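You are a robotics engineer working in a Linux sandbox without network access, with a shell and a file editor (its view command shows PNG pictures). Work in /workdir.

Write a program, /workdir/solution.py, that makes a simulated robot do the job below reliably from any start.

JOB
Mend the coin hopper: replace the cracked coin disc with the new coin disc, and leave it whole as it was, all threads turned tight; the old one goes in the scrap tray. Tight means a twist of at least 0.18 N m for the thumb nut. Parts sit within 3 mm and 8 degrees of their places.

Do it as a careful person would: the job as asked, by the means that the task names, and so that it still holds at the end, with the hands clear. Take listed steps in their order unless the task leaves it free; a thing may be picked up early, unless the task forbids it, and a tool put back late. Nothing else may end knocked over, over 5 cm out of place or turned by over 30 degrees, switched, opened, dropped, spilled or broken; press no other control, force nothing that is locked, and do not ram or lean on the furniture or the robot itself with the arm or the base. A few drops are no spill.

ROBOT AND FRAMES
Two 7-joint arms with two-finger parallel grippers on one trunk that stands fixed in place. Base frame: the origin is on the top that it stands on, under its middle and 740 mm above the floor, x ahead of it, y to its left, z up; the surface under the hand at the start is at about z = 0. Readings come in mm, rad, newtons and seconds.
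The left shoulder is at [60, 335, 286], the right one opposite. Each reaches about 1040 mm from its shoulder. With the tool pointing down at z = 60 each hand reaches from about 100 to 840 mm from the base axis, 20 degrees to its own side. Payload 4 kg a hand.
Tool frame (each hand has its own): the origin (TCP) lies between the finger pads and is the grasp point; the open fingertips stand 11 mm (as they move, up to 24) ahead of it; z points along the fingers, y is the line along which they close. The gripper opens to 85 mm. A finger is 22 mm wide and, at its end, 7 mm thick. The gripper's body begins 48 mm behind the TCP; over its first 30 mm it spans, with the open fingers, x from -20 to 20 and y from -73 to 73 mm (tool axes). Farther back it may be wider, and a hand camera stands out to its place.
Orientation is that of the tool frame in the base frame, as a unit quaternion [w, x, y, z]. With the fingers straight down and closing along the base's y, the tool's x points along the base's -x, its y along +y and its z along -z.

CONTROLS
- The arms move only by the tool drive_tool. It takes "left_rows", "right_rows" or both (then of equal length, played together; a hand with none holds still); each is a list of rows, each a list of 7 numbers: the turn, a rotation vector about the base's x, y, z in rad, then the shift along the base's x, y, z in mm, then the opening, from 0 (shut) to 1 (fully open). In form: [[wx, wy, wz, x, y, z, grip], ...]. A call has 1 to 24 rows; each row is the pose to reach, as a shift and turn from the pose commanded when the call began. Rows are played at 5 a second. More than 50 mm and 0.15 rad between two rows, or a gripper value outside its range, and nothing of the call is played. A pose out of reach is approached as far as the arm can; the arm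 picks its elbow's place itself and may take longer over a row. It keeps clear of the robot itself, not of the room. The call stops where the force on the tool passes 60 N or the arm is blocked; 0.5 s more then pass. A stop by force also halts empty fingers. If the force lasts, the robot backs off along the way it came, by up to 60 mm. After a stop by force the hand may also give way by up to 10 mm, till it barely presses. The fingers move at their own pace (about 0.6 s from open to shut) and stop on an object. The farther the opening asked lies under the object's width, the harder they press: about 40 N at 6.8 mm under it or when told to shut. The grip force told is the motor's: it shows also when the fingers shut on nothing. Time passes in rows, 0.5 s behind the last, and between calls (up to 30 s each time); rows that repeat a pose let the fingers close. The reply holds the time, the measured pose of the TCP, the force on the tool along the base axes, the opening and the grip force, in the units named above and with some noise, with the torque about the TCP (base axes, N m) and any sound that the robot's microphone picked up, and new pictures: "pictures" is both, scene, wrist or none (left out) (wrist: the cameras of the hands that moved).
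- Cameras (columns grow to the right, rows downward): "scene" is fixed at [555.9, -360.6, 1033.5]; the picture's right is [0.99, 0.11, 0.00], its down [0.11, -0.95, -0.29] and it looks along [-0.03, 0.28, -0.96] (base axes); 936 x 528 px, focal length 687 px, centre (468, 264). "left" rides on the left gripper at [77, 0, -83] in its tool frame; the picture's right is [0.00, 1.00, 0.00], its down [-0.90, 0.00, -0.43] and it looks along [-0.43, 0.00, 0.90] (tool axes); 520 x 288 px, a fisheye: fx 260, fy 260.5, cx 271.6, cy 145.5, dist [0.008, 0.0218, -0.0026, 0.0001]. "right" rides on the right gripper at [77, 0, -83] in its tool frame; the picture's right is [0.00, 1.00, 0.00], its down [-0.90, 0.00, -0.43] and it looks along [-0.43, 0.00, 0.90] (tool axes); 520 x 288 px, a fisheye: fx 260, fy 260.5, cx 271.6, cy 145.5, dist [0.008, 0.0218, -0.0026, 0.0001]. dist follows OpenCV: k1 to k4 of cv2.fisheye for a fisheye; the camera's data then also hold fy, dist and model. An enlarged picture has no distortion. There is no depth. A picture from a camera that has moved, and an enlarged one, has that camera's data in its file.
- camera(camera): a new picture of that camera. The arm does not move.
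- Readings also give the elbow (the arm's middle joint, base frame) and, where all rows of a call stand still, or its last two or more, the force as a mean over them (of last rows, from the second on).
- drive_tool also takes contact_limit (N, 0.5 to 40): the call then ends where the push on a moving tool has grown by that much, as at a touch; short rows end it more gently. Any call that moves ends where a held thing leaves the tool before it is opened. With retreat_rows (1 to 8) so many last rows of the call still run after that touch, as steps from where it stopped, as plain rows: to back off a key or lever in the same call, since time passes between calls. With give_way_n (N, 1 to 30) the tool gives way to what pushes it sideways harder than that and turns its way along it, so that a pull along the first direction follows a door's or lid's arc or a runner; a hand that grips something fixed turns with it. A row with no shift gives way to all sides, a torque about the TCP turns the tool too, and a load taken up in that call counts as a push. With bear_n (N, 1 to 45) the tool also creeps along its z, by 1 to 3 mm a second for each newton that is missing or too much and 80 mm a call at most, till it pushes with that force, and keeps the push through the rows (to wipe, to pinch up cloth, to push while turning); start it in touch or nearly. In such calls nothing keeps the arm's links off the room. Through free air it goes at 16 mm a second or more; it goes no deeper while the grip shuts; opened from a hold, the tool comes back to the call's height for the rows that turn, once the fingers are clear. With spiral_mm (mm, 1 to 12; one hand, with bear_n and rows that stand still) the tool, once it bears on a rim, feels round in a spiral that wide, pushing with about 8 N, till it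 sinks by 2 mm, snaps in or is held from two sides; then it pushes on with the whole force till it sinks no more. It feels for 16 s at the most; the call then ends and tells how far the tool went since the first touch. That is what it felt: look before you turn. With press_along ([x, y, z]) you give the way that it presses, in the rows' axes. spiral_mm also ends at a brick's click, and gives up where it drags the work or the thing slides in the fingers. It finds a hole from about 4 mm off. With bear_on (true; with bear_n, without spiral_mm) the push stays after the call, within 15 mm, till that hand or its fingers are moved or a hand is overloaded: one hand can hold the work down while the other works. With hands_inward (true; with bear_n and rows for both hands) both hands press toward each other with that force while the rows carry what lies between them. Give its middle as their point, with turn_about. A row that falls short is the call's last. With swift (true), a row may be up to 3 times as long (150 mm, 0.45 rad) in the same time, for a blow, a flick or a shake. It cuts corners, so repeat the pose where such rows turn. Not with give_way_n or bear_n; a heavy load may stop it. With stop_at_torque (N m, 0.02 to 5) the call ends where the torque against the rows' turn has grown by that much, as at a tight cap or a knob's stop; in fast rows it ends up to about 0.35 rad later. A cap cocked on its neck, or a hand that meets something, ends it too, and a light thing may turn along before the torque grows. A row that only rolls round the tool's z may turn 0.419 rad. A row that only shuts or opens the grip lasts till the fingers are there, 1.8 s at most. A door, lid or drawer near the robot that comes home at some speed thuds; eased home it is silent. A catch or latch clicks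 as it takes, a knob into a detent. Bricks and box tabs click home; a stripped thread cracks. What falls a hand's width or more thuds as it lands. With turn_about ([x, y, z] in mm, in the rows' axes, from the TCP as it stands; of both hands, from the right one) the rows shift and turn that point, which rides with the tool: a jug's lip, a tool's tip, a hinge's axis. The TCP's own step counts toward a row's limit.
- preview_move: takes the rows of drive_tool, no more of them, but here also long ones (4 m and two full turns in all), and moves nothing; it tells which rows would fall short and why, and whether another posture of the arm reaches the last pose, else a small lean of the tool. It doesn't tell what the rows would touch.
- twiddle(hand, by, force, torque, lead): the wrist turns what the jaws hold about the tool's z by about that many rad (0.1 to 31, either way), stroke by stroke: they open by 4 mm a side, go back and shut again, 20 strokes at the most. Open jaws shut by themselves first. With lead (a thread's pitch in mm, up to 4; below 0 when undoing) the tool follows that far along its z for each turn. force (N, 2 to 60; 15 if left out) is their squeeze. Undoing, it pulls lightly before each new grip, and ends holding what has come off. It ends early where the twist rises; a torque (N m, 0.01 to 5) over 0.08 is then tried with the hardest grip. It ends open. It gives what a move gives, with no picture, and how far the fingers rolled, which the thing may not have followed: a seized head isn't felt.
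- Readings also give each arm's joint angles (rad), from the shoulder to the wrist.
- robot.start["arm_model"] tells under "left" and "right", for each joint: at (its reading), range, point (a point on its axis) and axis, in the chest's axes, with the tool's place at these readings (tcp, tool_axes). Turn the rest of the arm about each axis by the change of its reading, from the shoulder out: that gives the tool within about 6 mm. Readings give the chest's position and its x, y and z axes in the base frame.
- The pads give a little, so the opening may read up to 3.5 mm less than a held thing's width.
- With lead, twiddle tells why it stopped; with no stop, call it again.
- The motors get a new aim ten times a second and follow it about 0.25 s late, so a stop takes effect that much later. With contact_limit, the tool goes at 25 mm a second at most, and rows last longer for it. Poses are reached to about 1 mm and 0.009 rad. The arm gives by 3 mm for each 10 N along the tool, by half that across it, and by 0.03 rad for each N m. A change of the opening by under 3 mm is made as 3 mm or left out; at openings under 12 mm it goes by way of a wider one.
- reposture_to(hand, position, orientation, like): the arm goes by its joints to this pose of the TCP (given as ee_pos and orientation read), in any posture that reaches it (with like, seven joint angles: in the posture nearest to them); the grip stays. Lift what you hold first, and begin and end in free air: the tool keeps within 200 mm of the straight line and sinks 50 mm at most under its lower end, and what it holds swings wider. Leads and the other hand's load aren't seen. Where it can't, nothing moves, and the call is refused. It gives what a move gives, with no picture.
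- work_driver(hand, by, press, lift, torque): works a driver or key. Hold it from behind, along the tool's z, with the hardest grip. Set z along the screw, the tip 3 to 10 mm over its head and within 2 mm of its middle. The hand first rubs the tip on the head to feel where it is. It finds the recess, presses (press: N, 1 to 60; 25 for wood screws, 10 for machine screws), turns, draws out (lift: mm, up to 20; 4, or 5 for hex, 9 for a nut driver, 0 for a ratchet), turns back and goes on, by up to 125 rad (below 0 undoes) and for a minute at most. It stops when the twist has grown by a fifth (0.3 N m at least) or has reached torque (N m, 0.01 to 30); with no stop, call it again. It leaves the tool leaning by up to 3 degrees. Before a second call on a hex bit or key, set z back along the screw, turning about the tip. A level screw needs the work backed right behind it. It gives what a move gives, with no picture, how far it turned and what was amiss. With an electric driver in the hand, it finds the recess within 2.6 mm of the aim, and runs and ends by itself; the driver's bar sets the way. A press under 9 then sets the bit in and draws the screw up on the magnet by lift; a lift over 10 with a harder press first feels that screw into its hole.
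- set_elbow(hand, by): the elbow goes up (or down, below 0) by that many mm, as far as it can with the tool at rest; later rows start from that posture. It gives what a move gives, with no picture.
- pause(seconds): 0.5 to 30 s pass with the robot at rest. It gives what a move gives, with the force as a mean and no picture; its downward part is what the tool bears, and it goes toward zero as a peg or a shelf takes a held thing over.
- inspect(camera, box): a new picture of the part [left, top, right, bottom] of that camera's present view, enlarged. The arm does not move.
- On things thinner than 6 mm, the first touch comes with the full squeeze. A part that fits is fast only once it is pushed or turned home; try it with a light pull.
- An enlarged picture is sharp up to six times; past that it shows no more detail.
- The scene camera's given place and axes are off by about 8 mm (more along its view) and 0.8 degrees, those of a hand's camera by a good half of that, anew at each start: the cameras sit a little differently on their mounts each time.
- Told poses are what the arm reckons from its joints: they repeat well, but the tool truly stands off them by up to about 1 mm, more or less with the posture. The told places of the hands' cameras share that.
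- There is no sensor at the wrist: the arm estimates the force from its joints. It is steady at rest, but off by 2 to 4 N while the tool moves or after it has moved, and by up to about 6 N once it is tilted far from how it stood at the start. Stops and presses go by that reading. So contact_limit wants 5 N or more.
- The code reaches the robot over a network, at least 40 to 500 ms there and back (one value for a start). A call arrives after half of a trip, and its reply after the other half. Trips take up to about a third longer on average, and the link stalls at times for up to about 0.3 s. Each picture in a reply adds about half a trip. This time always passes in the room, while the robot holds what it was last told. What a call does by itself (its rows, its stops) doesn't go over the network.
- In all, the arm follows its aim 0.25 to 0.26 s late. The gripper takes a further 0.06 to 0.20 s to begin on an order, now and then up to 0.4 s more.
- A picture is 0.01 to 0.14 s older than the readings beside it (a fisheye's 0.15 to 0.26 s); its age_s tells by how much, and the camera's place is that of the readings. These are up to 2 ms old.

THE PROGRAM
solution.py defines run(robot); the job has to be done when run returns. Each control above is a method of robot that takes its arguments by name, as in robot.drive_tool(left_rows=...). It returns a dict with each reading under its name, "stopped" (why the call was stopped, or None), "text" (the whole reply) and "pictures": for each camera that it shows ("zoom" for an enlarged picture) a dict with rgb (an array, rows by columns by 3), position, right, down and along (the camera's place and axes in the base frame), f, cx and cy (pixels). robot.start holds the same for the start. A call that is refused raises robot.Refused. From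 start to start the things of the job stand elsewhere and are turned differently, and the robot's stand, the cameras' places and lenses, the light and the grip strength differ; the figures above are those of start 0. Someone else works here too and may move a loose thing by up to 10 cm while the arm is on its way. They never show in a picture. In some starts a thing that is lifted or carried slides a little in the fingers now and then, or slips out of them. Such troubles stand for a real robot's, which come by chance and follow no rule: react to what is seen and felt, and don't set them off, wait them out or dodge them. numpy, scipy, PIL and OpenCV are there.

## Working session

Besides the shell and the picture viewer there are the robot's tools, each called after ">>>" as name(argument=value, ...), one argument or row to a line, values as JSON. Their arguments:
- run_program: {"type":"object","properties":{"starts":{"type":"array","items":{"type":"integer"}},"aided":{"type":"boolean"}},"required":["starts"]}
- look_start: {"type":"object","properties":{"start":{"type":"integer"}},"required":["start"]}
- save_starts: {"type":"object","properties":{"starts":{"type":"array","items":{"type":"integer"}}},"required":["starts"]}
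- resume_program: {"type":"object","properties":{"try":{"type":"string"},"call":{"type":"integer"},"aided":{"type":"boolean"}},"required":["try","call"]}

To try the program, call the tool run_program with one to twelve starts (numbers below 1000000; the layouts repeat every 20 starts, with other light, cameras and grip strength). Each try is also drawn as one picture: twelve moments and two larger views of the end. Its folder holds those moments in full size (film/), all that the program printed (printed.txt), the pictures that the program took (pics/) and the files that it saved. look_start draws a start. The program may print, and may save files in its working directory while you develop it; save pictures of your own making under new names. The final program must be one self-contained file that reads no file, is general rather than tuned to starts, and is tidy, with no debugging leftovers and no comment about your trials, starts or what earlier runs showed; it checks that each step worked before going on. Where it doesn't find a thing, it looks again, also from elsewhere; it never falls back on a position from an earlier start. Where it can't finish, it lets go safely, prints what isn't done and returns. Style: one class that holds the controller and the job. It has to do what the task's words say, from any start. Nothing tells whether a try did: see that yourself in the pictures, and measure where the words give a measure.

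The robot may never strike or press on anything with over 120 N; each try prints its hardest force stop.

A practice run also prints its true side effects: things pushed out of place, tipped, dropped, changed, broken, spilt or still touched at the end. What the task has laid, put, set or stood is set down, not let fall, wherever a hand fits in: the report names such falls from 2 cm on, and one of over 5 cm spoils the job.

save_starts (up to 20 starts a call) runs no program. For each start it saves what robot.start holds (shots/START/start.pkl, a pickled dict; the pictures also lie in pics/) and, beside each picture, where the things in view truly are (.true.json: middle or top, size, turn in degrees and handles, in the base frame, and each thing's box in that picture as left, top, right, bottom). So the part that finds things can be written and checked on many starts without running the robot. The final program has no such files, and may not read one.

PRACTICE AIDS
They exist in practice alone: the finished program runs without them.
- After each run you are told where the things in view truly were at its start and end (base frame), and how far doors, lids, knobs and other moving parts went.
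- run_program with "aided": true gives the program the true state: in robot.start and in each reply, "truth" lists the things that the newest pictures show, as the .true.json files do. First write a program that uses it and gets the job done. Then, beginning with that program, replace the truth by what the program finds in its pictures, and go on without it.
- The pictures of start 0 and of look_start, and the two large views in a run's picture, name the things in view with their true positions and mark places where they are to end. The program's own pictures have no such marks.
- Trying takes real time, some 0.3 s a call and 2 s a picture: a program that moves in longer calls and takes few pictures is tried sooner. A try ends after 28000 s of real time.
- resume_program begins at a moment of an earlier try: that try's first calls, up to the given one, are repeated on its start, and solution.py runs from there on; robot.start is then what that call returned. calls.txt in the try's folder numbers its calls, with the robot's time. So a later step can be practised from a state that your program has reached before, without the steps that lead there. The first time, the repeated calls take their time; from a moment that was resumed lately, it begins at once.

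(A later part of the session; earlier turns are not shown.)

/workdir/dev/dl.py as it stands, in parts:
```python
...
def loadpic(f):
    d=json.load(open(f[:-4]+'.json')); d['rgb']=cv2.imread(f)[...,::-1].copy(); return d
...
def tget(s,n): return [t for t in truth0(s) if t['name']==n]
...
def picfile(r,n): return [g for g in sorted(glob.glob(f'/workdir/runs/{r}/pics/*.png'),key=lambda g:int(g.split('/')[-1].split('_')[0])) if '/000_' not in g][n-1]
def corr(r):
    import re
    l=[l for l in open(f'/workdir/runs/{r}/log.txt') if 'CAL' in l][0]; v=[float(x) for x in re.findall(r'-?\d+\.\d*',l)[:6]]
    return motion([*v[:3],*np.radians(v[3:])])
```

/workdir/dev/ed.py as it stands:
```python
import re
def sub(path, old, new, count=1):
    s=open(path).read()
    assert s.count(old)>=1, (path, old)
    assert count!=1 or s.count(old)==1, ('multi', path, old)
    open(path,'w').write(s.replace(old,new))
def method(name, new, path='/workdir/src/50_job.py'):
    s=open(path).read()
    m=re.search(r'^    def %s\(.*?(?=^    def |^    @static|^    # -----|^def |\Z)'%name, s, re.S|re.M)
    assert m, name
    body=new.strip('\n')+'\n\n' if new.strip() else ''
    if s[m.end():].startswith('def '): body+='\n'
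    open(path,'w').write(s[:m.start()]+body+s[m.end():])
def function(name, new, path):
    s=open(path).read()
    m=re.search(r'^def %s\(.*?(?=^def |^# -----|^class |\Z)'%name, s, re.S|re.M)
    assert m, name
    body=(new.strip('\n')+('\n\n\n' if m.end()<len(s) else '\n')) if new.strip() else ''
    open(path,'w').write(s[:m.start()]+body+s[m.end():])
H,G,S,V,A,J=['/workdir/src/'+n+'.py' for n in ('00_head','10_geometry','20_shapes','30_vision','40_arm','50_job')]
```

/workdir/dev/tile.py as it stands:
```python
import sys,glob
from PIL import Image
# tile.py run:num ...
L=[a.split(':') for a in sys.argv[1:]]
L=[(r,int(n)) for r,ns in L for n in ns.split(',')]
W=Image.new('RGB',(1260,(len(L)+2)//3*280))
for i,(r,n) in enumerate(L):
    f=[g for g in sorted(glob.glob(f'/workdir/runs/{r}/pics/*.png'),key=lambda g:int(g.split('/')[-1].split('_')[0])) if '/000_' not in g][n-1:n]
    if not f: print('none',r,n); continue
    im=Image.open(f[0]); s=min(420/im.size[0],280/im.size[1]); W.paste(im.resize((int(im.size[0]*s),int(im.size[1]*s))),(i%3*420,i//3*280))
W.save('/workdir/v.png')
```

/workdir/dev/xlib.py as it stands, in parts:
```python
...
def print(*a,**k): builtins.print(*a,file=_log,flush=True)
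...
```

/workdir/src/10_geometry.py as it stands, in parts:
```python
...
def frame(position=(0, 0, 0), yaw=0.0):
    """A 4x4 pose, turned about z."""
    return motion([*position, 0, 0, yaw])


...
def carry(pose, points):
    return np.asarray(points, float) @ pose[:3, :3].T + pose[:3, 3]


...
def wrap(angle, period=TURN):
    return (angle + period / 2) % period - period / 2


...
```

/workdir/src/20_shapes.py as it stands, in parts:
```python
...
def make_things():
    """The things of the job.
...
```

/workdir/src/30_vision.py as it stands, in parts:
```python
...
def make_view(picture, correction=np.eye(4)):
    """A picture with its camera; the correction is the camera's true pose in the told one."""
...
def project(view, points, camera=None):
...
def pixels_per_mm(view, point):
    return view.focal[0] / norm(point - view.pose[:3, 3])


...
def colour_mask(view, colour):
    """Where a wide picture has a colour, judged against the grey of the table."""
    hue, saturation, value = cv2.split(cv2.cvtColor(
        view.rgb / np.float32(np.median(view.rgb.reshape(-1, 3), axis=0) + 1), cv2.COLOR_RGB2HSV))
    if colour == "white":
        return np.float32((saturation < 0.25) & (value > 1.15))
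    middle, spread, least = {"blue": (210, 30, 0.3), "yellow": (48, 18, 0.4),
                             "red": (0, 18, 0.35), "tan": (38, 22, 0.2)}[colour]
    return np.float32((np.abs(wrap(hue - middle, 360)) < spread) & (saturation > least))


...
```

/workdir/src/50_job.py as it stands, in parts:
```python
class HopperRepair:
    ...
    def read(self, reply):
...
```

```bash
cd /workdir && cat dev/tail.py; cat dev/show.sh; W=220 bash dev/show.sh 040_start3 | tail -60
```

```text
# ======================= DEBUG TAIL =======================
import builtins, time, traceback, sys, os
np.set_printoptions(precision=1, suppress=True, linewidth=220)
_log = open('log.txt', 'w')
def L(*a): builtins.print(*a, file=_log, flush=True)
def print(*a):
    L('>>>', *a)
    if not str(a[0]).startswith('Done'): builtins.print(*a)
NAMES = {'new coin disc': 'coin disc', 'bowl': 'hopper bowl', 'hopper': 'hopper bowl', 'first thumb nut': 'thumb nut', 'second thumb nut': 'thumb nut', 'leaflet': 'coin hopper leaflet'}
class Proxy:
    def __init__(s, robot):
        s.r = robot; s.start = robot.start; s.Refused = robot.Refused; s.n = 0; s.truth = robot.start.get('truth') or []; s.t = 0; s.pics = 0
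    def __getattr__(s, name):
        def call(**k):
            r = getattr(s.r, name)(**k); s.n += 1
            if r.get('truth'): s.truth = r['truth']
            s.t = r.get('t', s.t)
            st = '/'.join([f.name for f in traceback.extract_stack()[:-1] if f.name not in ('run', 'attempt', 'drive', 'play', 'wrapped', '<module>', '<genexpr>', '<listcomp>')][-3:])
            if name in ('camera', 'inspect'):
                s.pics += 1; L(s.n, name, k, st, 'pic', s.pics); return r
            h = 'left' if 'left_rows' in k or k.get('hand') == 'left' or (name == 'pause' and s.job.main.name == 'left') else 'right'
            rows = k.get(h + '_rows'); A = s.job.arms[h]
            ex = [l for l in r['text'].split('\n') if not l.startswith(('left', 'right', 'chest', 't:', 'stopped', 'truth'))]
            w, x, y, z = r[h + '_orientation']; P = motion([*r[h + '_ee_pos'], *Rotation.from_quat([x, y, z, w]).as_rotvec()])
            B = Record(shoulder=A.shoulder, pose=P, elbow=np.array(r[h + '_elbow'])); c = coordinates_of(B, P[None])[0]
            err = (P[:3, 3] - A.aim[:3, 3] - rows[-1][3:6]) if rows else ''
            L(s.n, f'{s.t:.0f}s', h[0], st, len(rows) if rows else name, {a: b for a, b in k.items() if 'rows' not in a and a != 'hand'} or '', P[:3, 3], f'r{c[3]:.2f} l{norm(c[4:]):.2f} sw{elbow_swing(B)[0]:.2f} j{r[h + "_joint angles"][0]:.1f},{r[h + "_joint angles"][1]:.1f},{r[h + "_joint angles"][2]:.1f}', 'e', err,
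              'F', r[h + '_wrist_force'], 'Tz', r[h + '_torque'][2], 'w', r[h + '_grip_width'], 'g', r[h + '_grasp_force'], 'STOP ' + r['stopped'][:260] if r['stopped'] else '', *[e[:200] for e in ex if not e.startswith('stops so')])
            if 'heard' in r['text']: L('   HEARD', repr(r.get('heard')))
            return r
        return call
def _truth(job, thing, pose):
    c = [t for t in job.robot.truth if t['name'] == NAMES.get(thing.name, thing.name) and 'centre' in t]
    if not c: return ''
    mid = carry(pose, (0, 0, thing.shape.height / 2 if thing.kind != 'hopper' else 81))
    t = min(c, key=lambda t: norm(mid - t['centre']))
    return f"err {mid - t['centre']} yaw {math.degrees(wrap(yaw_of(pose) - math.radians(t['yaw']), thing.shape.period or 1e-9)):.1f} tilt {t['tilt']}"
_fit = fit; _best = [0, 0]
def fit(*a, **k):
    r = _fit(*a, **k)
    if r.share > _best[0]: _best[:] = r.share, r.shown
    return r
def _wrap(name):
    f = getattr(HopperRepair, name)
    def wrapped(self, *a, **k):
        _best[:] = 0, 0; t = time.process_time()
        try: r = f(self, *a, **k)
        finally:
            if name == 'check_hold' and a[0].held:
                A = a[0]; L('   HOLD', A.held.name, f'share {_best[0]:.2f}/{_best[1]:.2f}', A.hold[:3, 3], f'lean {math.degrees(lean_of(A.pose @ A.hold)):.1f}', _truth(self, A.held, A.pose @ A.hold))
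        if name == 'sight':
            L('   SIGHT', a[0].name, f'share {_best[0]:.2f}/{_best[1]:.2f} cpu {time.process_time() - t:.1f}', *((r[1].pose[:3, 3], f'{math.degrees(yaw_of(r[1].pose)):.1f} lean {math.degrees(lean_of(r[1].pose)):.1f}', _truth(self, a[0], r[1].pose)) if r[1] else ('NONE',)))
        if name == 'spot_leaflet': L('   LEAFLET', r, _best, r and self.things.leaflet.pose[:2, 3], [t['centre'] for t in self.robot.truth if 'leaflet' in t['name']])
        if name == 'bears_twist': L('   TWIST', r)
        if name == 'calibrate': C = self.cameras[a[0].name].correction; L('   CAL', C[:3, 3], np.degrees(turn_between(ORIGIN, C)), a[1].pose[:3, 3], _truth(self, a[1], a[1].pose))
        return r
    setattr(HopperRepair, name, wrapped)
for _n in ('sight', 'check_hold', 'spot_leaflet', 'bears_twist', 'calibrate'): _wrap(_n)
def run(robot):
    p = Proxy(robot); p.job = HopperRepair(p)
    try: p.job.run()
    except Exception: L(traceback.format_exc()); raise
    builtins.print(f't {p.t:.0f} calls {p.n} pics {p.pics} cpu {time.process_time():.0f} main {p.job.main.name}')
#!/bin/bash
# show.sh run [grep-v]: compact log
grep -v "raise_elbow" /workdir/runs/$1/log.txt | sed -E 's/ Tz \S+//; s/\{.camera.*\} //; s/  +/ /g; s/stopped in row ([0-9]+) \((left|right) hand\)//; s/; the commanded pose is now the measured one//; s/\[ /[/g' | cut -c1-${W:-200}
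123 344s l take/lift_off/slide 5 [599. 67.8 133. ] r0.46 l0.01 sw0.15 j0.6,0.8,0.2 e [-0.4 -0.2 -0. ] F [0.2, 0.8, -1.4] w 4.8 g 33.6 
124 346s l take/lift_off/slide 3 [598.9 68.3 174.1] r0.46 l0.00 sw0.15 j0.6,0.8,0.2 e [-0.5 0.3 0.1] F [0.4, 0.4, -2.6] w 4.8 g 32.8 
125 inspect lift_off/check_hold/zoom pic 23
 HOLD bowl share 0.78/0.60 [0.3 48.5 61.4] lean 0.2 err [-0.8 -1. 0.5] yaw -0.4 tilt 0
126 347s l travel/take_route/follow 1 [598.2 68.4 198.5] r0.46 l0.01 sw0.15 j0.6,0.8,0.2 e [-0.7 0.1 -1.5] F [0.2, 0.0, -1.6] w 4.8 g 33.7 
127 350s l travel/take_route/follow 5 [490.9 232.4 199.9] r0.51 l0.01 sw0.14 j0.5,0.4,0.3 e [0.1 -1.1 -0.1] F [0.3, 0.5, -0.6] w 4.8 g 33.2 
128 352s l travel/take_route/follow 5 [491.1 232.9 87.2] r0.51 l0.00 sw0.14 j0.4,0.6,0.3 e [0.3 -0.6 0.7] F [-0.1, 0.1, -1.3] w 4.8 g 33.1 
129 inspect set_down/check_hold/zoom pic 24
 HOLD bowl share 0.81/0.60 [0.2 48.5 61.6] lean 0.1 err [0.8 -1.8 -0.3] yaw -0.4 tilt 0
130 354s l set_aside/set_down/slide 2 {'contact_limit': 9} [491. 234. 71.2] r0.51 l0.00 sw0.15 j0.4,0.6,0.3 e [0.4 0.3 0.6] F [0.6, -1.0, -0.3] w 4.8 g 33.3 
131 356s l set_down/lower/slide 4 {'contact_limit': 6} [491.1 233.7 61.2] r0.51 l0.00 sw0.14 j0.4,0.6,0.3 e [0.5 0. 3.6] F [1.3, 1.4, 0.4] w 4.8 g 33.7 STOP : the force on the tool changed by as much as was asked; the co
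132 356s l set_down/release/set_jaws 1 [491.1 233.7 61.1] r0.51 l0.00 sw0.14 j0.4,0.6,0.3 e [0. 0. -0.1] F [0.9, 1.5, 0.4] w 22.0 g 0.1 
133 358s l set_down/release/slide 5 [490.8 234.2 106.6] r0.51 l0.00 sw0.14 j0.4,0.6,0.3 e [-0.2 0.5 0.4] F [0.7, -0.8, -0.6] w 22.0 g 0.0 
134 inspect measure/sight/zoom pic 25
 SIGHT bowl share 0.78/0.62 cpu 0.9 [504.9 187.6 -0. ] -164.8 lean 0.0 err [-0.1 -0.4 -0. ] yaw -0.8 tilt 0
135 363s l travel/take_route/follow 14 [592.8 258.9 105.9] r-0.94 l0.42 sw0.02 j0.3,0.9,0.1 e [-0.4 -0.3 -0.7] F [-0.2, -1.0, -1.2] w 22.0 g 0.0 
136 364s l travel/take_route/follow 5 [629.1 272.9 106.7] r-1.45 l0.56 sw0.02 j0.4,1.0,0.1 e [-0.4 0.5 0.1] F [0.2, -1.5, -0.2] w 22.0 g 0.1 
137 366s l travel/take_route/follow 3 [629.7 273. 75.3] r-1.45 l0.56 sw0.02 j0.4,1.0,0.1 e [0.2 0.6 0.3] F [-0.5, 0.7, -1.1] w 34.8 g 0.1 
138 inspect measure/sight/zoom pic 26
 SIGHT second thumb nut share 0.79/0.89 cpu 8.7 [628.4 284. 13.3] 15.4 lean 90.5 err [0.2 -0.8 0.2] yaw 0.0 tilt 90
139 378s l travel/take_route/follow 15 [621.1 310.7 70.7] r-1.25 l0.79 sw-0.64 j-0.8,1.1,-0.7 e [0.1 -0. -0.1] F [1.0, 1.0, 0.4] w 34.8 g 0.1 
141 inspect measure/sight/zoom pic 27
 SIGHT second thumb nut share 0.95/1.19 cpu 8.0 [629.1 283.4 14.5] 15.7 lean 90.0 err [0.8 -1.4 1.5] yaw 0.0 tilt 90
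142 390s l take/descend/slide 2 [616.1 329.7 47.1] r-1.28 l0.79 sw-0.17 j-0.5,1.0,-0.2 e [-0.1 0.7 0. ] F [0.2, 1.4, 1.2] w 34.8 g 0.1 
143 392s l descend/lower/slide 8 {'contact_limit': 8} [621.6 309.7 27. ] r-1.25 l0.79 sw-0.19 j-0.5,1.0,-0.2 e [0. -0.2 -0.3] F [0.5, 0.3, -0.4] w 34.8 g 0.0 
144 393s l take_off/take/set_jaws 1 [621.7 309.8 27.3] r-1.25 l0.79 sw-0.19 j-0.5,1.0,-0.2 e [0.1 -0.1 0. ] F [0.6, 0.4, 0.1] w 28.1 g 35.7 
145 395s l take_off/take/slide 3 [621.2 309.4 72.4] r-1.25 l0.79 sw-0.16 j-0.5,0.9,-0.2 e [-0.4 -0.5 0.1] F [0.9, 0.3, 0.8] w 28.1 g 35.7 
146 396s r go_aloft/take_route/follow 3 [452.2 -295.5 399.6] r2.60 l0.00 sw0.07 j-0.1,0.2,-0.2 e [0.2 0.2 -0.4] F [0.3, 1.9, -1.2] w 85.2 g 0.1 
147 400s l travel/take_route/follow 15 [629.5 294.1 52.5] r-1.17 l0.78 sw0.60 j0.6,1.3,0.6 e [0.4 -0.5 0.1] F [-0.4, -0.3, -2.3] w 28.1 g 35.8 
149 inspect set_down/check_hold/zoom pic 28
 HOLD second thumb nut share 0.98/1.03 [10.3 0.2 28.8] lean 0.2 err [0.2 -1.2 -0.4] yaw -0.0 tilt 0
150 403s l set_aside/set_down/slide 2 {'contact_limit': 9} [629.5 294.6 36.5] r-1.17 l0.78 sw0.39 j0.5,1.3,0.4 e [0.2 0.3 -0.1] F [-0.2, -0.8, -0.6] w 28.1 g 35.8 
151 404s l set_down/lower/slide 4 {'contact_limit': 6} [629.5 294.4 27.3] r-1.18 l0.79 sw0.39 j0.5,1.3,0.4 e [0.2 0.1 3.7] F [-0.8, -0.6, -0.6] w 28.1 g 36.1 STOP : the force on the tool changed by as much as was asked; 
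152 406s l set_down/release/set_jaws 1 [629.5 294.5 27.2] r-1.18 l0.79 sw0.39 j0.5,1.3,0.4 e [0. 0.1 -0.1] F [-0.4, -0.3, -1.0] w 34.8 g 0.0 
153 407s l set_down/release/slide 4 [634.9 275.9 64.1] r-1.15 l0.79 sw0.38 j0.5,1.3,0.4 e [-0.8 0.3 0. ] F [-1.6, -0.7, -1.7] w 34.8 g 0.0 
154 inspect measure/sight/zoom pic 29
 SIGHT second thumb nut share 0.95/1.10 cpu 0.4 [625. 306.3 -0. ] 18.1 lean 0.0 err [0. -1.7 -0.5] yaw 0.0 tilt 0
>>> Done: take off the bowl.
155 411s l travel/take_route/follow 14 [600.4 18.3 152.2] r0.00 l0.00 sw0.23 j0.7,0.9,0.3 e [0.5 -0.5 0.2] F [-0.2, 0.6, -0.3] w 34.8 g 0.1 
156 inspect measure/sight/zoom pic 30
 SIGHT spindle cap share 0.95/0.82 cpu 0.2 [599.8 18.8 80. ] 179.8 lean 0.0 err [-0.2 -1.2 0.5] yaw 0.0 tilt 0
157 413s l take/descend/slide 2 [599.6 19. 135.2] r0.00 l0.00 sw0.23 j0.7,0.9,0.3 e [-0.2 0.2 0.2] F [0.4, -0.2, -0.6] w 34.8 g 0.0 
158 415s l descend/lower/slide 8 {'contact_limit': 8} [600.1 18.4 107. ] r0.00 l0.00 sw0.22 j0.7,0.9,0.3 e [0.3 -0.4 0. ] F [-0.2, -0.1, 0.1] w 34.8 g 0.1 
159 417s l take_off/take/set_jaws 1 [600.2 18.8 107. ] r0.00 l0.00 sw0.23 j0.7,0.9,0.3 e [0.4 -0. 0. ] F [-0.3, 0.8, -0.4] w 21.6 g 35.7 
160 418s l take/lift_off/slide 5 [600.3 19. 124.5] r0.00 l0.00 sw0.22 j0.7,0.9,0.3 e [0.5 0.2 -0.5] F [0.3, 0.6, -1.0] w 21.6 g 35.7 heard: pop
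 HEARD 'pop'
161 419s l take/lift_off/slide 1 [599.7 19.2 133. ] r0.00 l0.00 sw0.22 j0.7,0.9,0.3 e [-0.1 0.4 0. ] F [1.1, 0.2, 0.0] w 21.6 g 36.0 
162 inspect lift_off/check_hold/zoom pic 31
 HOLD spindle cap share 0.98/0.73 [-0.3 0.2 27.3] lean 0.4 err [0.3 -0.8 0.2] yaw -0.0 tilt 0
163 422s l travel/take_route/follow 5 [672.9 187. 132.6] r-0.00 l0.01 sw0.28 j0.4,0.9,0.4 e [-0.2 0.4 -0.4] F [0.7, 1.5, 0.1] w 0.0 g 29.1 STOP : the held thing left the tool heard: thud
 HEARD 'thud'
>>> Trouble: the spindle cap slipped out of the fingers.
164 423s l _run_code/recover/set_jaws 1 [672.9 186.8 132.5] r-0.00 l0.01 sw0.28 j0.4,0.9,0.4 e [0. -0.2 -0.1] F [0.9, 1.2, 0.1] w 34.8 g 0.0 
165 424s l _run_code/recover/slide 3 [673. 186.7 165.2] r-0.00 l0.01 sw0.28 j0.4,0.9,0.4 e [0.1 -0.1 0.2] F [0.7, -0.4, -0.1] w 34.8 g 0.0 
166 camera recover/find/picture pic 32
167 inspect spot/sight/zoom pic 33
 SIGHT spindle cap share 0.71/0.60 cpu 7.4 [592.8 47.3 65.2] -169.0 lean 87.0 err [-279.8 -65.5 54.7] yaw 0.0 tilt 90
>>> Done: take off the spindle cap.
168 434s l travel/take_route/follow 7 [599.7 18.2 260.5] r0.00 l0.00 sw0.21 j0.6,0.8,0.3 e [-0.2 -0.6 0.5] F [1.3, -0.2, -0.6] w 34.8 g 0.1 
>>> Stopped: the stirrer is out of reach. Not done: take off the stirrer; lay the cracked disc in the scrap tray; fit the new coin disc; fit the stirrer; fit the spindle cap; fit the bowl; fit the first thumb nut; fit th
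```

```bash
cd /workdir && python dev/tile.py 040_start3:32,33 && cat dev/t_tumble.py && cat dev/dl.py
```

```text
exec(open('/workdir/dev/dl.py').read())
cases=[('031_start0',(373,-98,14),(90,72),[19,24,29,37,44,54,70]),('031_start3',(463,195,8),(180,0),[23]),('036_start211',(331,-17,71),(90,7),[16,108]),('036_start211',(593,76,8),(0,0),[23,41])]
sh=nut_shape(); ims=[]; rng=np.random.default_rng(0); ok=0
for r,p,(l,d),ns in cases:
    ax=(frame(yaw=math.radians(d))@motion([0,0,0,0,math.radians(l),0]))[:3,2]
    for n in ns:
        v=make_view(loadpic(picfile(r,n)),corr(r)); o=[]
        for k in range(3):
            t=time.time(); P=frame(np.array(p)+(*rng.uniform(-7,7,2),rng.uniform(-16,-6)),rng.uniform(0,6))
            f=locate(v,sh,P,14,TUMBLED); a=math.degrees(math.acos(min(1,f.pose[:3,2]@ax))); e=norm(carry(f.pose,(0,0,8.5))-p)
            o.append(f'{f.share:.2f}/{f.shown:.2f} {a:3.0f}d {e:2.0f}mm'); ok+=a<8
        print(r,n,' | '.join(o),f'{time.time()-t:.1f}s')
        ims.append(draw(v,sh,f.pose,f,k=1 if v.rgb.shape[0]>400 else 2))
mont(ims,4,300); print(ok,'of',3*len(ims))
import glob,json,pickle,sys,time,os
for f in sorted(glob.glob('/workdir/src/[0-8]*.py')): exec(compile(open(f).read(),f,'exec'))
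np.set_printoptions(precision=2,suppress=True,linewidth=200)
def loadpic(f):
    d=json.load(open(f[:-4]+'.json')); d['rgb']=cv2.imread(f)[...,::-1].copy(); return d
def draw(view,shape,pose,res=None,img=None,k=2):
    if img is None: img=cv2.resize(np.uint8(np.clip(view.rgb[...,::-1],0,255)),None,fx=k,fy=k,interpolation=cv2.INTER_CUBIC)
    e=visible_edges(view,shape,pose)
    for u in project(view,carry(pose,e[:,:3])):
        if abs(u).max()<5000: cv2.circle(img,tuple(np.round(((u+.5)*k-.5)*16).astype(int)),20,(255,0,255),-1,cv2.LINE_AA,4)
    if res is not None and res.share>0:
        for u in project(view,carry(pose,res.points)): cv2.circle(img,tuple(np.round(((u+.5)*k-.5)*16).astype(int)),20,(0,200,0),-1,cv2.LINE_AA,4)
    return img
def mont(ims,cols,H=None,out='/workdir/v.png'):
    if H: ims=[cv2.resize(i,None,fx=H/i.shape[0],fy=H/i.shape[0],interpolation=cv2.INTER_AREA) for i in ims]
    H=max(i.shape[0] for i in ims); W=max(i.shape[1] for i in ims)
    o=np.zeros(((len(ims)+cols-1)//cols*H,cols*W,3),np.uint8)
    for k,i in enumerate(ims): o[k//cols*H:k//cols*H+i.shape[0],k%cols*W:k%cols*W+i.shape[1]]=i
    cv2.imwrite(out,o)
def truth0(s): return json.load(open(f'/workdir/shots/{s%20}/pics/000_scene.true.json'))['things']
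def tget(s,n): return [t for t in truth0(s) if t['name']==n]
def zooms(run): return sorted(glob.glob(f'/workdir/runs/{run}/pics/*zoom.png'))
def rect(view,pose,z,half,res,tick=10):
    xs=np.arange(-half[0],half[0],res); ys=np.arange(half[1],-half[1],-res)
    P=np.stack(np.meshgrid(xs,ys,[z]),-1)[:,:,0]
    img=np.uint8(np.clip(sample(view.rgb,project(view,carry(pose,P)))[...,::-1],0,255)).copy()
    for x in np.arange(-(half[0]//tick)*tick,half[0],tick):
        for y in np.arange(-(half[1]//tick)*tick,half[1],tick):
            cv2.circle(img,(int(round((x+half[0])/res)),int(round((half[1]-y)/res))),2 if x==0 or y==0 else 1,(0,255,0) if x%(5*tick) or y%(5*tick) else (0,0,255),-1)
    return img
def picfile(r,n): return [g for g in sorted(glob.glob(f'/workdir/runs/{r}/pics/*.png'),key=lambda g:int(g.split('/')[-1].split('_')[0])) if '/000_' not in g][n-1]
def corr(r):
    import re
    l=[l for l in open(f'/workdir/runs/{r}/log.txt') if 'CAL' in l][0]; v=[float(x) for x in re.findall(r'-?\d+\.\d*',l)[:6]]
    return motion([*v[:3],*np.radians(v[3:])])
```

View /workdir/v.png

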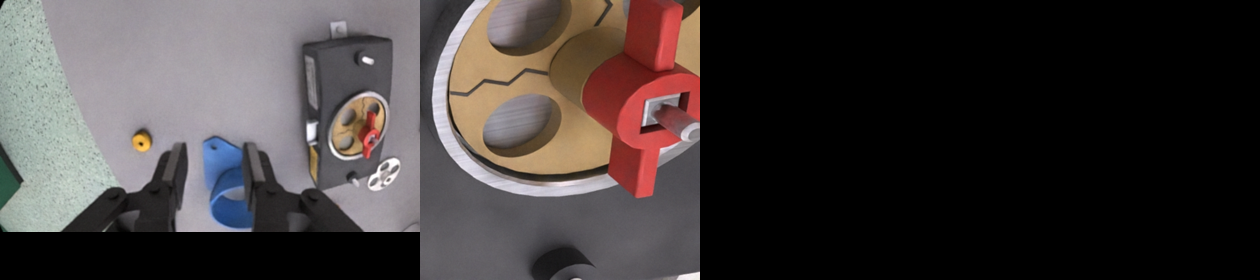

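```bash
cd /workdir && cat > dev/t_hsv.py <<'E'
exec(open('/workdir/dev/dl.py').read())
import re
T=make_things(); byname={t.name:t for t in vars(T).values()}
out={}
for r in sorted(os.listdir('runs')):
    if not r[:3] in ('033','035','036','037','038','040'): continue
    try: lines=open(f'runs/{r}/log.txt').read().split('\n')
    except: continue
    C=corr(r); seen=set(); row={}; cal=False
    for i,l in enumerate(lines):
        if 'CAL' in l: cal=True
        m=re.match(r'\s+SIGHT (.*?) share (\S+)/\S+ cpu \S+ \[(.*?)\] (\S+) lean (\S+)',l)
        if not(m and cal) or m[1] in seen or float(m[5])>3 or 'scene' in lines[i-1]: continue
        if m[1] in('hopper',): continue
        seen.add(m[1]); n=int(lines[i-1].split('pic')[-1]); cam='left' if "'left'" in lines[i-1] else 'right'
        v=make_view(loadpic(picfile(r,n)),C); w=glob.glob(f'runs/{r}/pics/000_{cam}.png')
        if not w: continue
        grey=np.median(cv2.imread(w[0])[...,::-1].reshape(-1,3),0)
        th=byname[m[1]]; P=frame([float(x) for x in m[3].split()],math.radians(float(m[4])))
        mask=np.zeros(v.rgb.shape[:2],np.uint8); px=project(v,carry(P,th.shape.edges[:,:3]))
        cv2.fillConvexPoly(mask,cv2.convexHull(np.int32(px)),1)
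        hsv=cv2.cvtColor(v.rgb/np.float32(grey+1),cv2.COLOR_RGB2HSV)[mask>0]
        if th.shape.colour in('tan','yellow'):
            hsv=hsv[(abs(hsv[:,0]-43)<25)&(hsv[:,1]>0.2)]
            row[th.name[:7]]=f"h{np.median(hsv[:,0]):.0f} s{np.percentile(hsv[:,1],10):.2f}/{np.median(hsv[:,1]):.2f}/{np.percentile(hsv[:,1],90):.2f} {len(hsv)/mask.sum():.2f}"
    print(r,{k:row[k] for k in sorted(row) if k!='second '})
E
python dev/t_hsv.py 2>&1 | cut -c1-190 | tail -50
```

```text
033_start100 {'cracked': 'h37 s0.36/0.42/0.46 0.58', 'first t': 'h41 s0.66/0.74/0.76 0.99', 'spindle': 'h45 s0.69/0.75/0.80 0.99'}
033_start101 {'cracked': 'h36 s0.34/0.41/0.48 0.71', 'first t': 'h41 s0.67/0.73/0.76 1.00', 'spindle': 'h43 s0.67/0.71/0.81 0.99'}
033_start102 {'cracked': 'h35 s0.35/0.43/0.47 0.59', 'first t': 'h41 s0.66/0.74/0.77 1.00', 'spindle': 'h43 s0.67/0.71/0.81 1.00'}
033_start103 {'cracked': 'h37 s0.34/0.41/0.46 0.71', 'first t': 'h42 s0.70/0.74/0.76 0.93', 'spindle': 'h44 s0.66/0.72/0.80 1.00'}
033_start104 {'cracked': 'h38 s0.32/0.38/0.41 0.68', 'first t': 'h45 s0.50/0.66/0.71 0.98', 'spindle': 'h46 s0.65/0.70/0.79 1.00'}
033_start105 {'cracked': 'h36 s0.36/0.43/0.47 0.54', 'first t': 'h41 s0.66/0.74/0.76 1.00', 'spindle': 'h45 s0.69/0.76/0.80 1.00'}
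033_start106 {'cracked': 'h37 s0.34/0.40/0.45 0.68', 'first t': 'h42 s0.70/0.74/0.76 0.92', 'spindle': 'h45 s0.66/0.72/0.81 1.00'}
033_start107 {'cracked': 'h36 s0.32/0.37/0.44 0.69', 'first t': 'h43 s0.59/0.71/0.73 0.91', 'spindle': 'h46 s0.63/0.69/0.79 0.99'}
033_start108 {'cracked': 'h36 s0.34/0.40/0.47 0.70', 'first t': 'h42 s0.66/0.73/0.75 0.99', 'spindle': 'h44 s0.65/0.69/0.80 0.99'}
033_start109 {'cracked': 'h39 s0.33/0.39/0.45 0.69', 'first t': 'h44 s0.65/0.72/0.74 0.92', 'spindle': 'h46 s0.64/0.70/0.80 1.00'}
Traceback (most recent call last):
  File "/workdir/dev/t_hsv.py", line 9, in <module>
    C=corr(r); seen=set(); row={}; cal=False
  File "<string>", line 34, in corr
IndexError: list index out of range
```

```bash
cd /workdir && sed -i "s/^    C=corr(r); seen/    if not any('CAL' in l for l in lines): continue\n    C=corr(r); seen/" dev/t_hsv.py && python dev/t_hsv.py 2>&1 | sed "s/'//g" | cut -c1-190 | tail -n +11
```

```text
033_start115 {cracked: h37 s0.33/0.39/0.45 0.72, first t: h43 s0.64/0.71/0.73 0.97, spindle: h45 s0.64/0.69/0.78 1.00}
035_start102 {cracked: h35 s0.35/0.43/0.47 0.58, first t: h40 s0.67/0.74/0.77 1.00, spindle: h43 s0.67/0.71/0.81 1.00}
035_start107 {cracked: h38 s0.31/0.37/0.43 0.67, first t: h43 s0.65/0.72/0.74 1.00, spindle: h47 s0.66/0.71/0.79 0.99}
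035_start113 {cracked: h36 s0.31/0.37/0.46 0.72, first t: h43 s0.62/0.69/0.73 1.00, spindle: h48 s0.58/0.66/0.77 1.00}
035_start115 {cracked: h37 s0.33/0.39/0.45 0.71, first t: h43 s0.64/0.71/0.73 0.96, spindle: h45 s0.65/0.70/0.79 0.99}
035_start119 {cracked: h37 s0.33/0.38/0.47 0.72, first t: h44 s0.59/0.71/0.74 0.92, spindle: h46 s0.63/0.69/0.79 1.00}
035_start127 {cracked: h38 s0.32/0.38/0.44 0.67, first t: h42 s0.66/0.73/0.76 1.00, spindle: h46 s0.68/0.72/0.80 1.00}
035_start129 {cracked: h39 s0.33/0.39/0.44 0.70, first t: h44 s0.69/0.73/0.75 0.91, spindle: h46 s0.64/0.70/0.80 1.00}
035_start133 {cracked: h38 s0.32/0.38/0.47 0.72, first t: h42 s0.65/0.72/0.75 1.00, spindle: h46 s0.68/0.72/0.80 1.00}
035_start146 {cracked: h39 s0.33/0.39/0.44 0.68, first t: h43 s0.69/0.73/0.74 0.91, spindle: h46 s0.65/0.71/0.80 0.99}
035_start153 {cracked: h37 s0.33/0.40/0.49 0.72, first t: h42 s0.65/0.73/0.76 1.00, spindle: h46 s0.69/0.73/0.80 0.99}
035_start155 {cracked: h37 s0.33/0.39/0.45 0.72, first t: h42 s0.66/0.72/0.74 0.97, spindle: h46 s0.61/0.68/0.78 0.99}
035_start167 {cracked: h38 s0.33/0.39/0.46 0.68, first t: h42 s0.66/0.72/0.75 1.00, spindle: h46 s0.69/0.73/0.80 0.99}
036_start200 {cracked: h37 s0.35/0.41/0.45 0.56, first t: h41 s0.66/0.73/0.76 0.99, spindle: h45 s0.68/0.74/0.80 0.99}
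036_start201 {cracked: h37 s0.35/0.41/0.46 0.63, first t: h41 s0.65/0.73/0.74 1.00, spindle: h44 s0.66/0.70/0.80 1.00}
036_start203 {cracked: h36 s0.34/0.41/0.46 0.68, first t: h41 s0.69/0.74/0.76 0.93, spindle: h44 s0.65/0.73/0.78 1.00}
036_start204 {cracked: h38 s0.33/0.40/0.44 0.68, first t: h46 s0.48/0.63/0.73 0.99, spindle: h46 s0.66/0.71/0.82 0.99}
036_start205 {cracked: h35 s0.36/0.42/0.46 0.53, first t: h40 s0.66/0.74/0.76 1.00, spindle: h44 s0.69/0.75/0.80 0.99}
036_start208 {cracked: h36 s0.35/0.43/0.48 0.71, first t: h41 s0.69/0.75/0.78 1.00, spindle: h44 s0.68/0.73/0.82 1.00}
036_start210 {cracked: h36 s0.33/0.40/0.47 0.71, first t: h42 s0.66/0.73/0.75 1.00, spindle: h45 s0.66/0.70/0.80 0.99}
036_start211 {cracked: h38 s0.34/0.41/0.46 0.56, first t: h43 s0.66/0.73/0.76 0.99, spindle: h45 s0.68/0.73/0.81 1.00}
036_start212 {cracked: h37 s0.35/0.42/0.48 0.72, first t: h42 s0.66/0.74/0.76 0.99, spindle: h44 s0.67/0.72/0.82 1.00}
036_start214 {cracked: h37 s0.33/0.40/0.47 0.71, first t: h42 s0.68/0.73/0.77 1.00, spindle: h45 s0.66/0.71/0.81 0.99}
036_start216 {cracked: h37 s0.35/0.42/0.45 0.61, first t: h43 s0.67/0.72/0.75 0.99, spindle: h45 s0.66/0.71/0.81 1.00}
036_start218 {cracked: h39 s0.34/0.40/0.44 0.71, first t: h44 s0.63/0.71/0.74 0.99, spindle: h46 s0.66/0.71/0.81 1.00}
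037_start211 {cracked: h37 s0.35/0.42/0.47 0.63, first t: h41 s0.66/0.74/0.76 1.00, spindle: h44 s0.67/0.72/0.81 1.00}
037_start220 {cracked: h37 s0.35/0.42/0.45 0.58, first t: h41 s0.66/0.73/0.76 1.00, spindle: h45 s0.68/0.75/0.80 1.00}
037_start222 {cracked: h36 s0.35/0.43/0.46 0.58, first t: h40 s0.68/0.75/0.78 0.99, spindle: h44 s0.68/0.72/0.81 0.99}
037_start226 {cracked: h38 s0.32/0.38/0.46 0.71, first t: h43 s0.66/0.72/0.73 0.92, spindle: h46 s0.64/0.70/0.79 1.00}
037_start233 {cracked: h37 s0.30/0.36/0.45 0.71, first t: h43 s0.63/0.71/0.74 1.00, spindle: h48 s0.60/0.68/0.78 0.99}
037_start237 {cracked: h36 s0.36/0.43/0.48 0.64, first t: h41 s0.67/0.74/0.77 0.99, spindle: h44 s0.67/0.72/0.82 0.99}
038_start0 {cracked: h37 s0.34/0.40/0.44 0.57, first t: h42 s0.66/0.72/0.75 1.00, spindle: h46 s0.67/0.74/0.78 1.00}
038_start3 {cracked: h38 s0.34/0.41/0.45 0.69, first t: h42 s0.69/0.74/0.75 0.93, spindle: h45 s0.66/0.73/0.79 1.00}
038_start55 {cracked: h38 s0.33/0.39/0.46 0.72, first t: h43 s0.63/0.71/0.74 0.96, spindle: h46 s0.63/0.69/0.79 0.99}
038_start56 {cracked: h35 s0.35/0.43/0.47 0.63, first t: h40 s0.67/0.74/0.76 0.99, spindle: h43 s0.67/0.71/0.81 1.00}
038_start67 {cracked: h38 s0.32/0.37/0.43 0.67, first t: h42 s0.65/0.72/0.75 1.00, spindle: h46 s0.67/0.72/0.80 0.99}
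038_start75 {cracked: h38 s0.34/0.41/0.47 0.73, first t: h42 s0.67/0.74/0.75 0.98, spindle: h45 s0.66/0.71/0.80 1.00}
040_start12 {cracked: h36 s0.35/0.42/0.48 0.68, first t: h41 s0.67/0.74/0.77 0.99, spindle: h44 s0.67/0.71/0.81 1.00}
040_start3 {first t: h42 s0.69/0.74/0.75 0.93, spindle: h45 s0.66/0.72/0.80 1.00}
040_start56 {cracked: h36 s0.35/0.42/0.47 0.63, first t: h41 s0.67/0.74/0.77 1.00, spindle: h44 s0.66/0.71/0.79 1.00}
040_start9 {cracked: h38 s0.33/0.40/0.45 0.69, first t: h43 s0.68/0.73/0.75 0.90, spindle: h45 s0.66/0.71/0.80 1.00}
```

```bash
cd /workdir && cat > /tmp/e.py <<'E'
exec(open('/workdir/dev/ed.py').read())
sub(V,'''    middle, spread, least = {"blue": (210, 30, 0.3), "yellow": (48, 18, 0.4),
                             "red": (0, 18, 0.35), "tan": (38, 22, 0.2)}[colour]
    return np.float32((np.abs(wrap(hue - middle, 360)) < spread) & (saturation > least))''','''    middle, spread, least, most = {"blue": (210, 30, 0.3, 1), "yellow": (48, 18, 0.52, 1),
                                   "red": (0, 18, 0.35, 1), "tan": (38, 22, 0.2, 0.58)}[colour]
    return np.float32((np.abs(wrap(hue - middle, 360)) < spread)
                      & (saturation > least) & (saturation <= most))''')
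E
python /tmp/e.py; cat > dev/t_yel.py <<'E'
exec(open('/workdir/dev/dl.py').read())
for r in sorted(glob.glob('runs/03[5-8]_*')):
    s=int(r.split('start')[1]); v=make_view(loadpic(r+'/pics/000_scene.png')); o=[]
    for n,rad,col in(('thumb nut',14,'yellow'),('spindle cap',11,'yellow')):
        m=colour_mask(v,col)
        for t in tget(s,n):
            p=np.array(t['centre'],float); a=cv2.GaussianBlur(m,(0,0),0.4*rad*pixels_per_mm(v,p)); u=project(v,p[None])[0].astype(int)
            w=a[max(0,u[1]-14):u[1]+15,max(0,u[0]-14):u[0]+15]; o.append(w.max() if w.size else -1)
    print(s,np.round(o,2),end='; ')
E
python dev/t_yel.py; W=230 bash dev/show.sh 040_start56 | grep -E '>>>|SIGHT|HOLD|DROP' | tail -14;  W=230 bash dev/show.sh 040_start9 | grep -E '>>>|SIGHT|HOLD|DROP' | tail -30
```

```text
102 [0.94 0.93 0.98]; 107 [0.91 0.91 0.94]; 113 [0.85 0.93 0.98]; 115 [0.93 0.93 0.98]; 119 [0.87 0.79 0.98]; 127 [0.83 0.91 0.98]; 129 [0.96 0.92 0.96]; 133 [0.92 0.88 0.97]; 146 [0.95 0.9  0.99]; 153 [0.89 0.71 0.98]; 155 [0.81 0.91 0.97]; 167 [0.91 0.93 0.99]; 200 [0.86 0.86 0.97]; 201 [0.94 0.71 0.99]; 203 [0.92 0.89 0.97]; 204 [0.91 0.9  0.98]; 205 [0.93 0.86 0.98]; 208 [0.93 0.91 0.97]; 210 [0.92 0.9  0.98]; 211 [0.94 0.82 0.98]; 212 [0.85 0.83 0.98]; 214 [0.84 0.81 0.95]; 216 [0.78 0.85 0.94]; 218 [0.91 0.88 0.98]; 211 [0.94 0.82 0.98]; 220 [0.58 0.9  0.97]; 222 [0.96 0.   0.98]; 226 [0.22 0.77 0.  ]; 233 [0.95 0.89 0.98]; 237 [0.89 0.88 0.99]; 0 [0.95 0.87 0.97]; 3 [0.94 0.93 0.98]; 55 [0.8  0.92 0.98]; 56 [0.86 0.   0.98]; 67 [0.91 0.84 0.98]; 75 [0.95 0.89 0.98];  DROP stirrer right from [119. -184. 104.] to [(array([127., -236., 12.]), 90)]
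>>> Trouble: the stirrer slipped out of the fingers.
 SIGHT stirrer share 0.66/1.04 cpu 13.8 [533.8 -256.5 8.1] 18.7 lean 92.3 err [2.7 4.3 -4.2] yaw -27.3 tilt 90
 SIGHT stirrer share 0.83/0.81 cpu 14.2 [528.7 -261.2 9.8] 37.8 lean 89.1 err [-2.3 -0.3 -2.1] yaw -8.2 tilt 90
 SIGHT stirrer share 0.79/0.61 cpu 13.4 [529.8 -259.9 12.6] 26.4 lean 90.2 err [-1.3 1. 0.6] yaw -19.6 tilt 90
 SIGHT stirrer share 0.79/0.70 cpu 14.2 [530.2 -259. 14.2] 26.3 lean 89.0 err [-0.9 1.8 2.3] yaw -19.7 tilt 90
 HOLD stirrer share 0.83/0.47 [0. 6.7 25.2] lean 50.5 err [1.1 0.1 2.4] yaw -8.1 tilt 51
 SIGHT stirrer share 0.86/0.86 cpu 8.0 [612. -66.1 -1.1] 15.8 lean 0.6 err [-2. 0.8 -1.1] yaw -0.2 tilt 0
 SIGHT stirrer share 0.97/0.85 cpu 0.4 [612.2 -66.4 -1.1] 15.6 lean 0.6 err [-1.7 0.6 -1.1] yaw -0.4 tilt 0
 DROP stirrer scene from [112. -43. 104.] to [(array([194., -89., 7.]), 180)]
 DROP stirrer right from [112. -43. 104.] to [(array([194., -89., 7.]), 180)]
>>> Trouble: the stirrer slipped out of the fingers.
 SIGHT stirrer share 0.69/0.80 cpu 13.5 [593.6 -113.4 -5.6] 9.8 lean 15.0 err [-0.1 -2.8 -5.9] yaw 0.8 tilt 180
>>> Stopped: the stirrer is out of reach. Not done: fit the stirrer; fit the spindle cap; fit the bowl; fit the first thumb nut; fit the second thumb nut; clear the hands
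 HOLD second thumb nut share 1.00/0.62 [-0.3 -0.1 28.8] lean 0.1 err [-0.7 0. -0.2] yaw 0.0 tilt 0
 SIGHT second thumb nut share 0.81/0.62 cpu 0.3 [207.6 9.1 -0. ] 101.1 lean 0.0 err [-0.4 0.1 -0.5] yaw 0.0 tilt 0
>>> Done: take off the second thumb nut.
 SIGHT bowl share 0.92/0.63 cpu 0.5 [279.5 200.2 54. ] -90.0 lean 0.0 err [-0.5 0.2 0. ] yaw 0.0 tilt 0
 HOLD bowl share 0.85/0.59 [-0. 48.1 60.8] lean 0.1 err [-0.8 0.3 0.3] yaw -0.3 tilt 0
 HOLD bowl share 0.84/0.59 [-0.3 48.3 61.2] lean 0.2 err [0.3 0.1 -0.2] yaw 0.2 tilt 0
 SIGHT bowl share 0.82/0.63 cpu 0.9 [496.7 -111.1 -0. ] -119.0 lean 0.0 err [-0.3 0.9 -0. ] yaw -0.0 tilt 0
>>> Done: take off the bowl.
 SIGHT spindle cap share 0.98/0.82 cpu 0.2 [279.9 200.1 80. ] -90.0 lean 0.0 err [-0.1 0.1 0.5] yaw 0.0 tilt 0
 HOLD spindle cap share 0.98/0.76 [0.1 -0.1 27.7] lean 0.4 err [-0.7 -0. -0.2] yaw -0.0 tilt 0
 HOLD spindle cap share 0.97/0.76 [-0.1 -0.1 28. ] lean 0.1 err [-0.7 1. -0.6] yaw -0.0 tilt 0
 SIGHT spindle cap share 0.99/0.82 cpu 0.2 [376.4 -39.3 -0. ] -156.3 lean 0.0 err [0.4 0.7 -0.5] yaw -0.0 tilt 0
>>> Done: take off the spindle cap.
 SIGHT stirrer share 0.86/0.86 cpu 0.5 [279.3 200.5 65. ] -90.0 lean 0.0 err [-0.7 0.5 -0. ] yaw -0.0 tilt 0
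 HOLD stirrer share 0.91/0.81 [-1.3 -0.1 27.4] lean 0.3 err [-0.2 0.1 -0.8] yaw 0.0 tilt 0
 DROP stirrer scene from [125. 74. 104.] to [(array([104., 98., 13.]), 140)]
 DROP stirrer right from [125. 74. 104.] to [(array([104., 98., 13.]), 140)]
>>> Trouble: the stirrer slipped out of the fingers.
 SIGHT stirrer share 0.79/0.94 cpu 15.2 [373.1 96.7 16.1] -85.6 lean 141.5 err [-0.6 0.3 -2.3] yaw 17.4 tilt 140
>>> Done: take off the stirrer.
 SIGHT cracked coin disc share 0.76/0.87 cpu 0.3 [279.2 200.8 46. ] -90.0 lean 0.0 err [-0.8 0.8 -0.5] yaw -0.0 tilt 0
 HOLD cracked coin disc share 0.91/0.61 [-0.7 -0.1 31.2] lean 0.3 err [-0.9 0.2 -0.4] yaw 0.1 tilt 0
 DROP cracked coin disc scene from [107. 42. 134.] to [(array([61., 8., 56.]), 180)]
 DROP cracked coin disc right from [107. 42. 134.] to [(array([61., 8., 56.]), 180)]
>>> Trouble: the cracked coin disc slipped out of the fingers.
 SIGHT cracked coin disc share 0.94/0.88 cpu 8.4 [286.6 139.5 64.1] -62.0 lean 179.9 err [-1.4 0.5 -1.4] yaw -10.0 tilt 180
 SIGHT cracked coin disc share 0.97/0.90 cpu 3.5 [285. 138.5 69.6] -116.5 lean 179.6 err [-3.1 -0.5 4.1] yaw 25.5 tilt 180
 SIGHT cracked coin disc share 0.94/0.87 cpu 9.1 [287.5 139.5 64.6] -107.6 lean 179.8 err [-0.5 0.4 -0.9] yaw 34.4 tilt 180
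>>> Trouble: the fingers met something on their way down.
>>> Stopped: the cracked disc or the scrap tray is out of reach. Not done: lay the cracked disc in the scrap tray; fit the new coin disc; fit the stirrer; fit the spindle cap; fit the bowl; fit the first thumb nut; fit the second 
```

```bash
cd /workdir && W=170 bash dev/show.sh 040_start12 | grep -E '>>>|SIGHT|HOLD|DROP' | awk '/DROP cracked/{f=1} f' | head -30; W=200 bash dev/show.sh 040_start9 | tail -22
```

```text
 DROP cracked coin disc scene from [134. -5. 129.] to [(array([70., -17., 64.]), 0)]
 DROP cracked coin disc right from [134. -5. 129.] to [(array([70., -17., 64.]), 0)]
>>> Trouble: the cracked coin disc slipped out of the fingers.
 SIGHT cracked coin disc share 0.94/0.47 cpu 8.1 [470.2 -37.2 53.4] 5.8 lean 0.1 err [0.2 -0.2 -1.1] yaw -0.2 tilt 0
 SIGHT cracked coin disc share 0.94/0.91 cpu 9.2 [470.5 -37.2 53.5] 5.8 lean 0.0 err [0.4 -0.2 -1. ] yaw -0.2 tilt 0
 DROP cracked coin disc scene from [204. -31. 70.] to [(array([119., -7., 48.]), 34)]
 DROP cracked coin disc right from [204. -31. 70.] to [(array([119., -7., 48.]), 34)]
>>> Trouble: the cracked coin disc slipped out of the fingers.
 SIGHT cracked coin disc share 0.23/0.89 cpu 8.8 NONE
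 SIGHT cracked coin disc share 0.40/0.43 cpu 8.1 NONE
 SIGHT cracked coin disc share 0.25/0.50 cpu 7.9 NONE
 SIGHT cracked coin disc share 0.31/0.90 cpu 3.8 NONE
 SIGHT cracked coin disc share 0.26/0.90 cpu 3.5 NONE
 SIGHT cracked coin disc share 0.22/1.08 cpu 3.5 NONE
 SIGHT cracked coin disc share 0.21/0.89 cpu 9.0 NONE
 SIGHT cracked coin disc share 0.29/0.88 cpu 9.0 NONE
 SIGHT cracked coin disc share 0.24/0.83 cpu 8.8 NONE
 SIGHT cracked coin disc share 0.93/0.97 cpu 3.2 [513.6 -25.7 35. ] 29.2 lean 34.7 err [0. 1.3 -5.2] yaw -4.8 tilt 34
 SIGHT cracked coin disc share 0.24/0.76 cpu 8.8 NONE
 SIGHT cracked coin disc share 0.22/0.85 cpu 8.8 NONE
 SIGHT cracked coin disc share 0.24/0.87 cpu 8.4 NONE
 SIGHT cracked coin disc share 0.18/0.86 cpu 8.2 NONE
 SIGHT cracked coin disc share 0.22/0.87 cpu 7.9 NONE
 SIGHT cracked coin disc share 0.29/0.98 cpu 8.1 NONE
 SIGHT cracked coin disc share 0.18/0.97 cpu 8.0 NONE
 SIGHT cracked coin disc share 0.32/0.90 cpu 2.9 NONE
 SIGHT cracked coin disc share 0.23/0.90 cpu 2.9 NONE
 SIGHT cracked coin disc share 0.30/0.88 cpu 7.5 NONE
 SIGHT cracked coin disc share 0.23/0.89 cpu 8.3 NONE
 SIGHT cracked coin disc share 0.30/0.89 cpu 8.0 NONE
197 400s r travel/take_route/follow 1 [322. 94.5 165. ] r0.06 l0.00 sw-0.04 j1.1,0.6,0.1 e [0.1 -0. 0. ] F [0.7, 0.1, -1.4] w 0.0 g 35.1 
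>>> Trouble: the cracked coin disc slipped out of the fingers.
198 401s r _run_code/recover/set_jaws 1 [322. 94.5 165. ] r0.06 l0.00 sw-0.04 j1.1,0.6,0.1 e [0.1 -0. 0. ] F [0.8, 0.1, -1.4] w 34.7 g 0.0 
199 camera recover/find/picture pic 36
200 inspect spot/sight/zoom pic 37
 SIGHT cracked coin disc share 0.94/0.88 cpu 8.4 [286.6 139.5 64.1] -62.0 lean 179.9 err [-1.4 0.5 -1.4] yaw -10.0 tilt 180
201 camera recover/find/picture pic 38
202 inspect spot/sight/zoom pic 39
 SIGHT cracked coin disc share 0.97/0.90 cpu 3.5 [285. 138.5 69.6] -116.5 lean 179.6 err [-3.1 -0.5 4.1] yaw 25.5 tilt 180
203 419s r travel/take_route/follow 21 [287. 135.4 118.6] r1.47 l0.88 sw0.75 j0.2,1.1,-0.8 e [0.1 -0.7 -0.2] F [-0.8, 1.1, -0.8] w 85.3 g 0.1 
205 inspect measure/sight/zoom pic 40
 SIGHT cracked coin disc share 0.94/0.87 cpu 9.1 [287.5 139.5 64.6] -107.6 lean 179.8 err [-0.5 0.4 -0.9] yaw 34.4 tilt 180
206 432s r take/descend/slide 3 [308.9 126.3 83.2] r1.52 l0.87 sw0.21 j0.5,1.0,-0.2 e [-0.1 -0.1 -0.3] F [-0.4, 0.5, 0.0] w 85.3 g 0.2 
207 434s r descend/lower/slide 7 {'contact_limit': 8} [294.5 137.2 68.7] r1.48 l0.87 sw0.23 j0.5,1.0,-0.2 e [3.7 -0.3 3.3] F [-1.4, -0.8, 3.0] w 85.3 g 0.0 STOP : the force on the tool changed by as m
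208 435s r descend/lower/slide 2 {'contact_limit': 12} [293.9 136.3 68.8] r1.48 l0.87 sw0.23 j0.5,1.0,-0.2 e [3.1 -1.2 3.4] F [1.7, 0.7, 8.2] w 85.7 g 1.3 
209 437s r descend/lower/ease 1 [290. 135.8 68.6] r1.48 l0.87 sw0.23 j0.5,1.0,-0.2 e [-0.8 -1.7 0.1] F [0.1, -0.6, -0.1] w 85.3 g 0.0 
>>> Trouble: the fingers met something on their way down.
210 438s r _run_code/recover/slide 5 [289.7 134. 129.1] r1.48 l0.87 sw0.22 j0.5,0.9,-0.3 e [-0.3 -1.8 0.5] F [-0.5, 1.7, -0.2] w 85.3 g 0.1 
211 440s r let_go/recover/slide 3 [289. 132.3 165.5] r1.49 l0.88 sw0.21 j0.5,0.9,-0.2 e [-0.7 -1.7 0.5] F [-1.8, -1.4, -0.5] w 85.3 g 0.0 
212 444s r travel/take_route/follow 17 [279.8 232.7 255. ] r0.08 l0.05 sw-0.27 j1.4,0.7,0.4 e [-0.7 -1.5 0.2] F [-0.3, 1.6, -0.8] w 85.3 g 0.1 
213 445s r travel/take_route/follow 3 [279.2 239.2 260.2] r-0.00 l0.01 sw-0.29 j1.4,0.8,0.4 e [-0.3 -1.1 0.2] F [-0.7, -1.4, 0.3] w 85.3 g 0.0 
>>> Stopped: the cracked disc or the scrap tray is out of reach. Not done: lay the cracked disc in the scrap tray; fit the new coin disc; fit the stirrer; fit the spindle cap; fit the bowl; fit the fi
```

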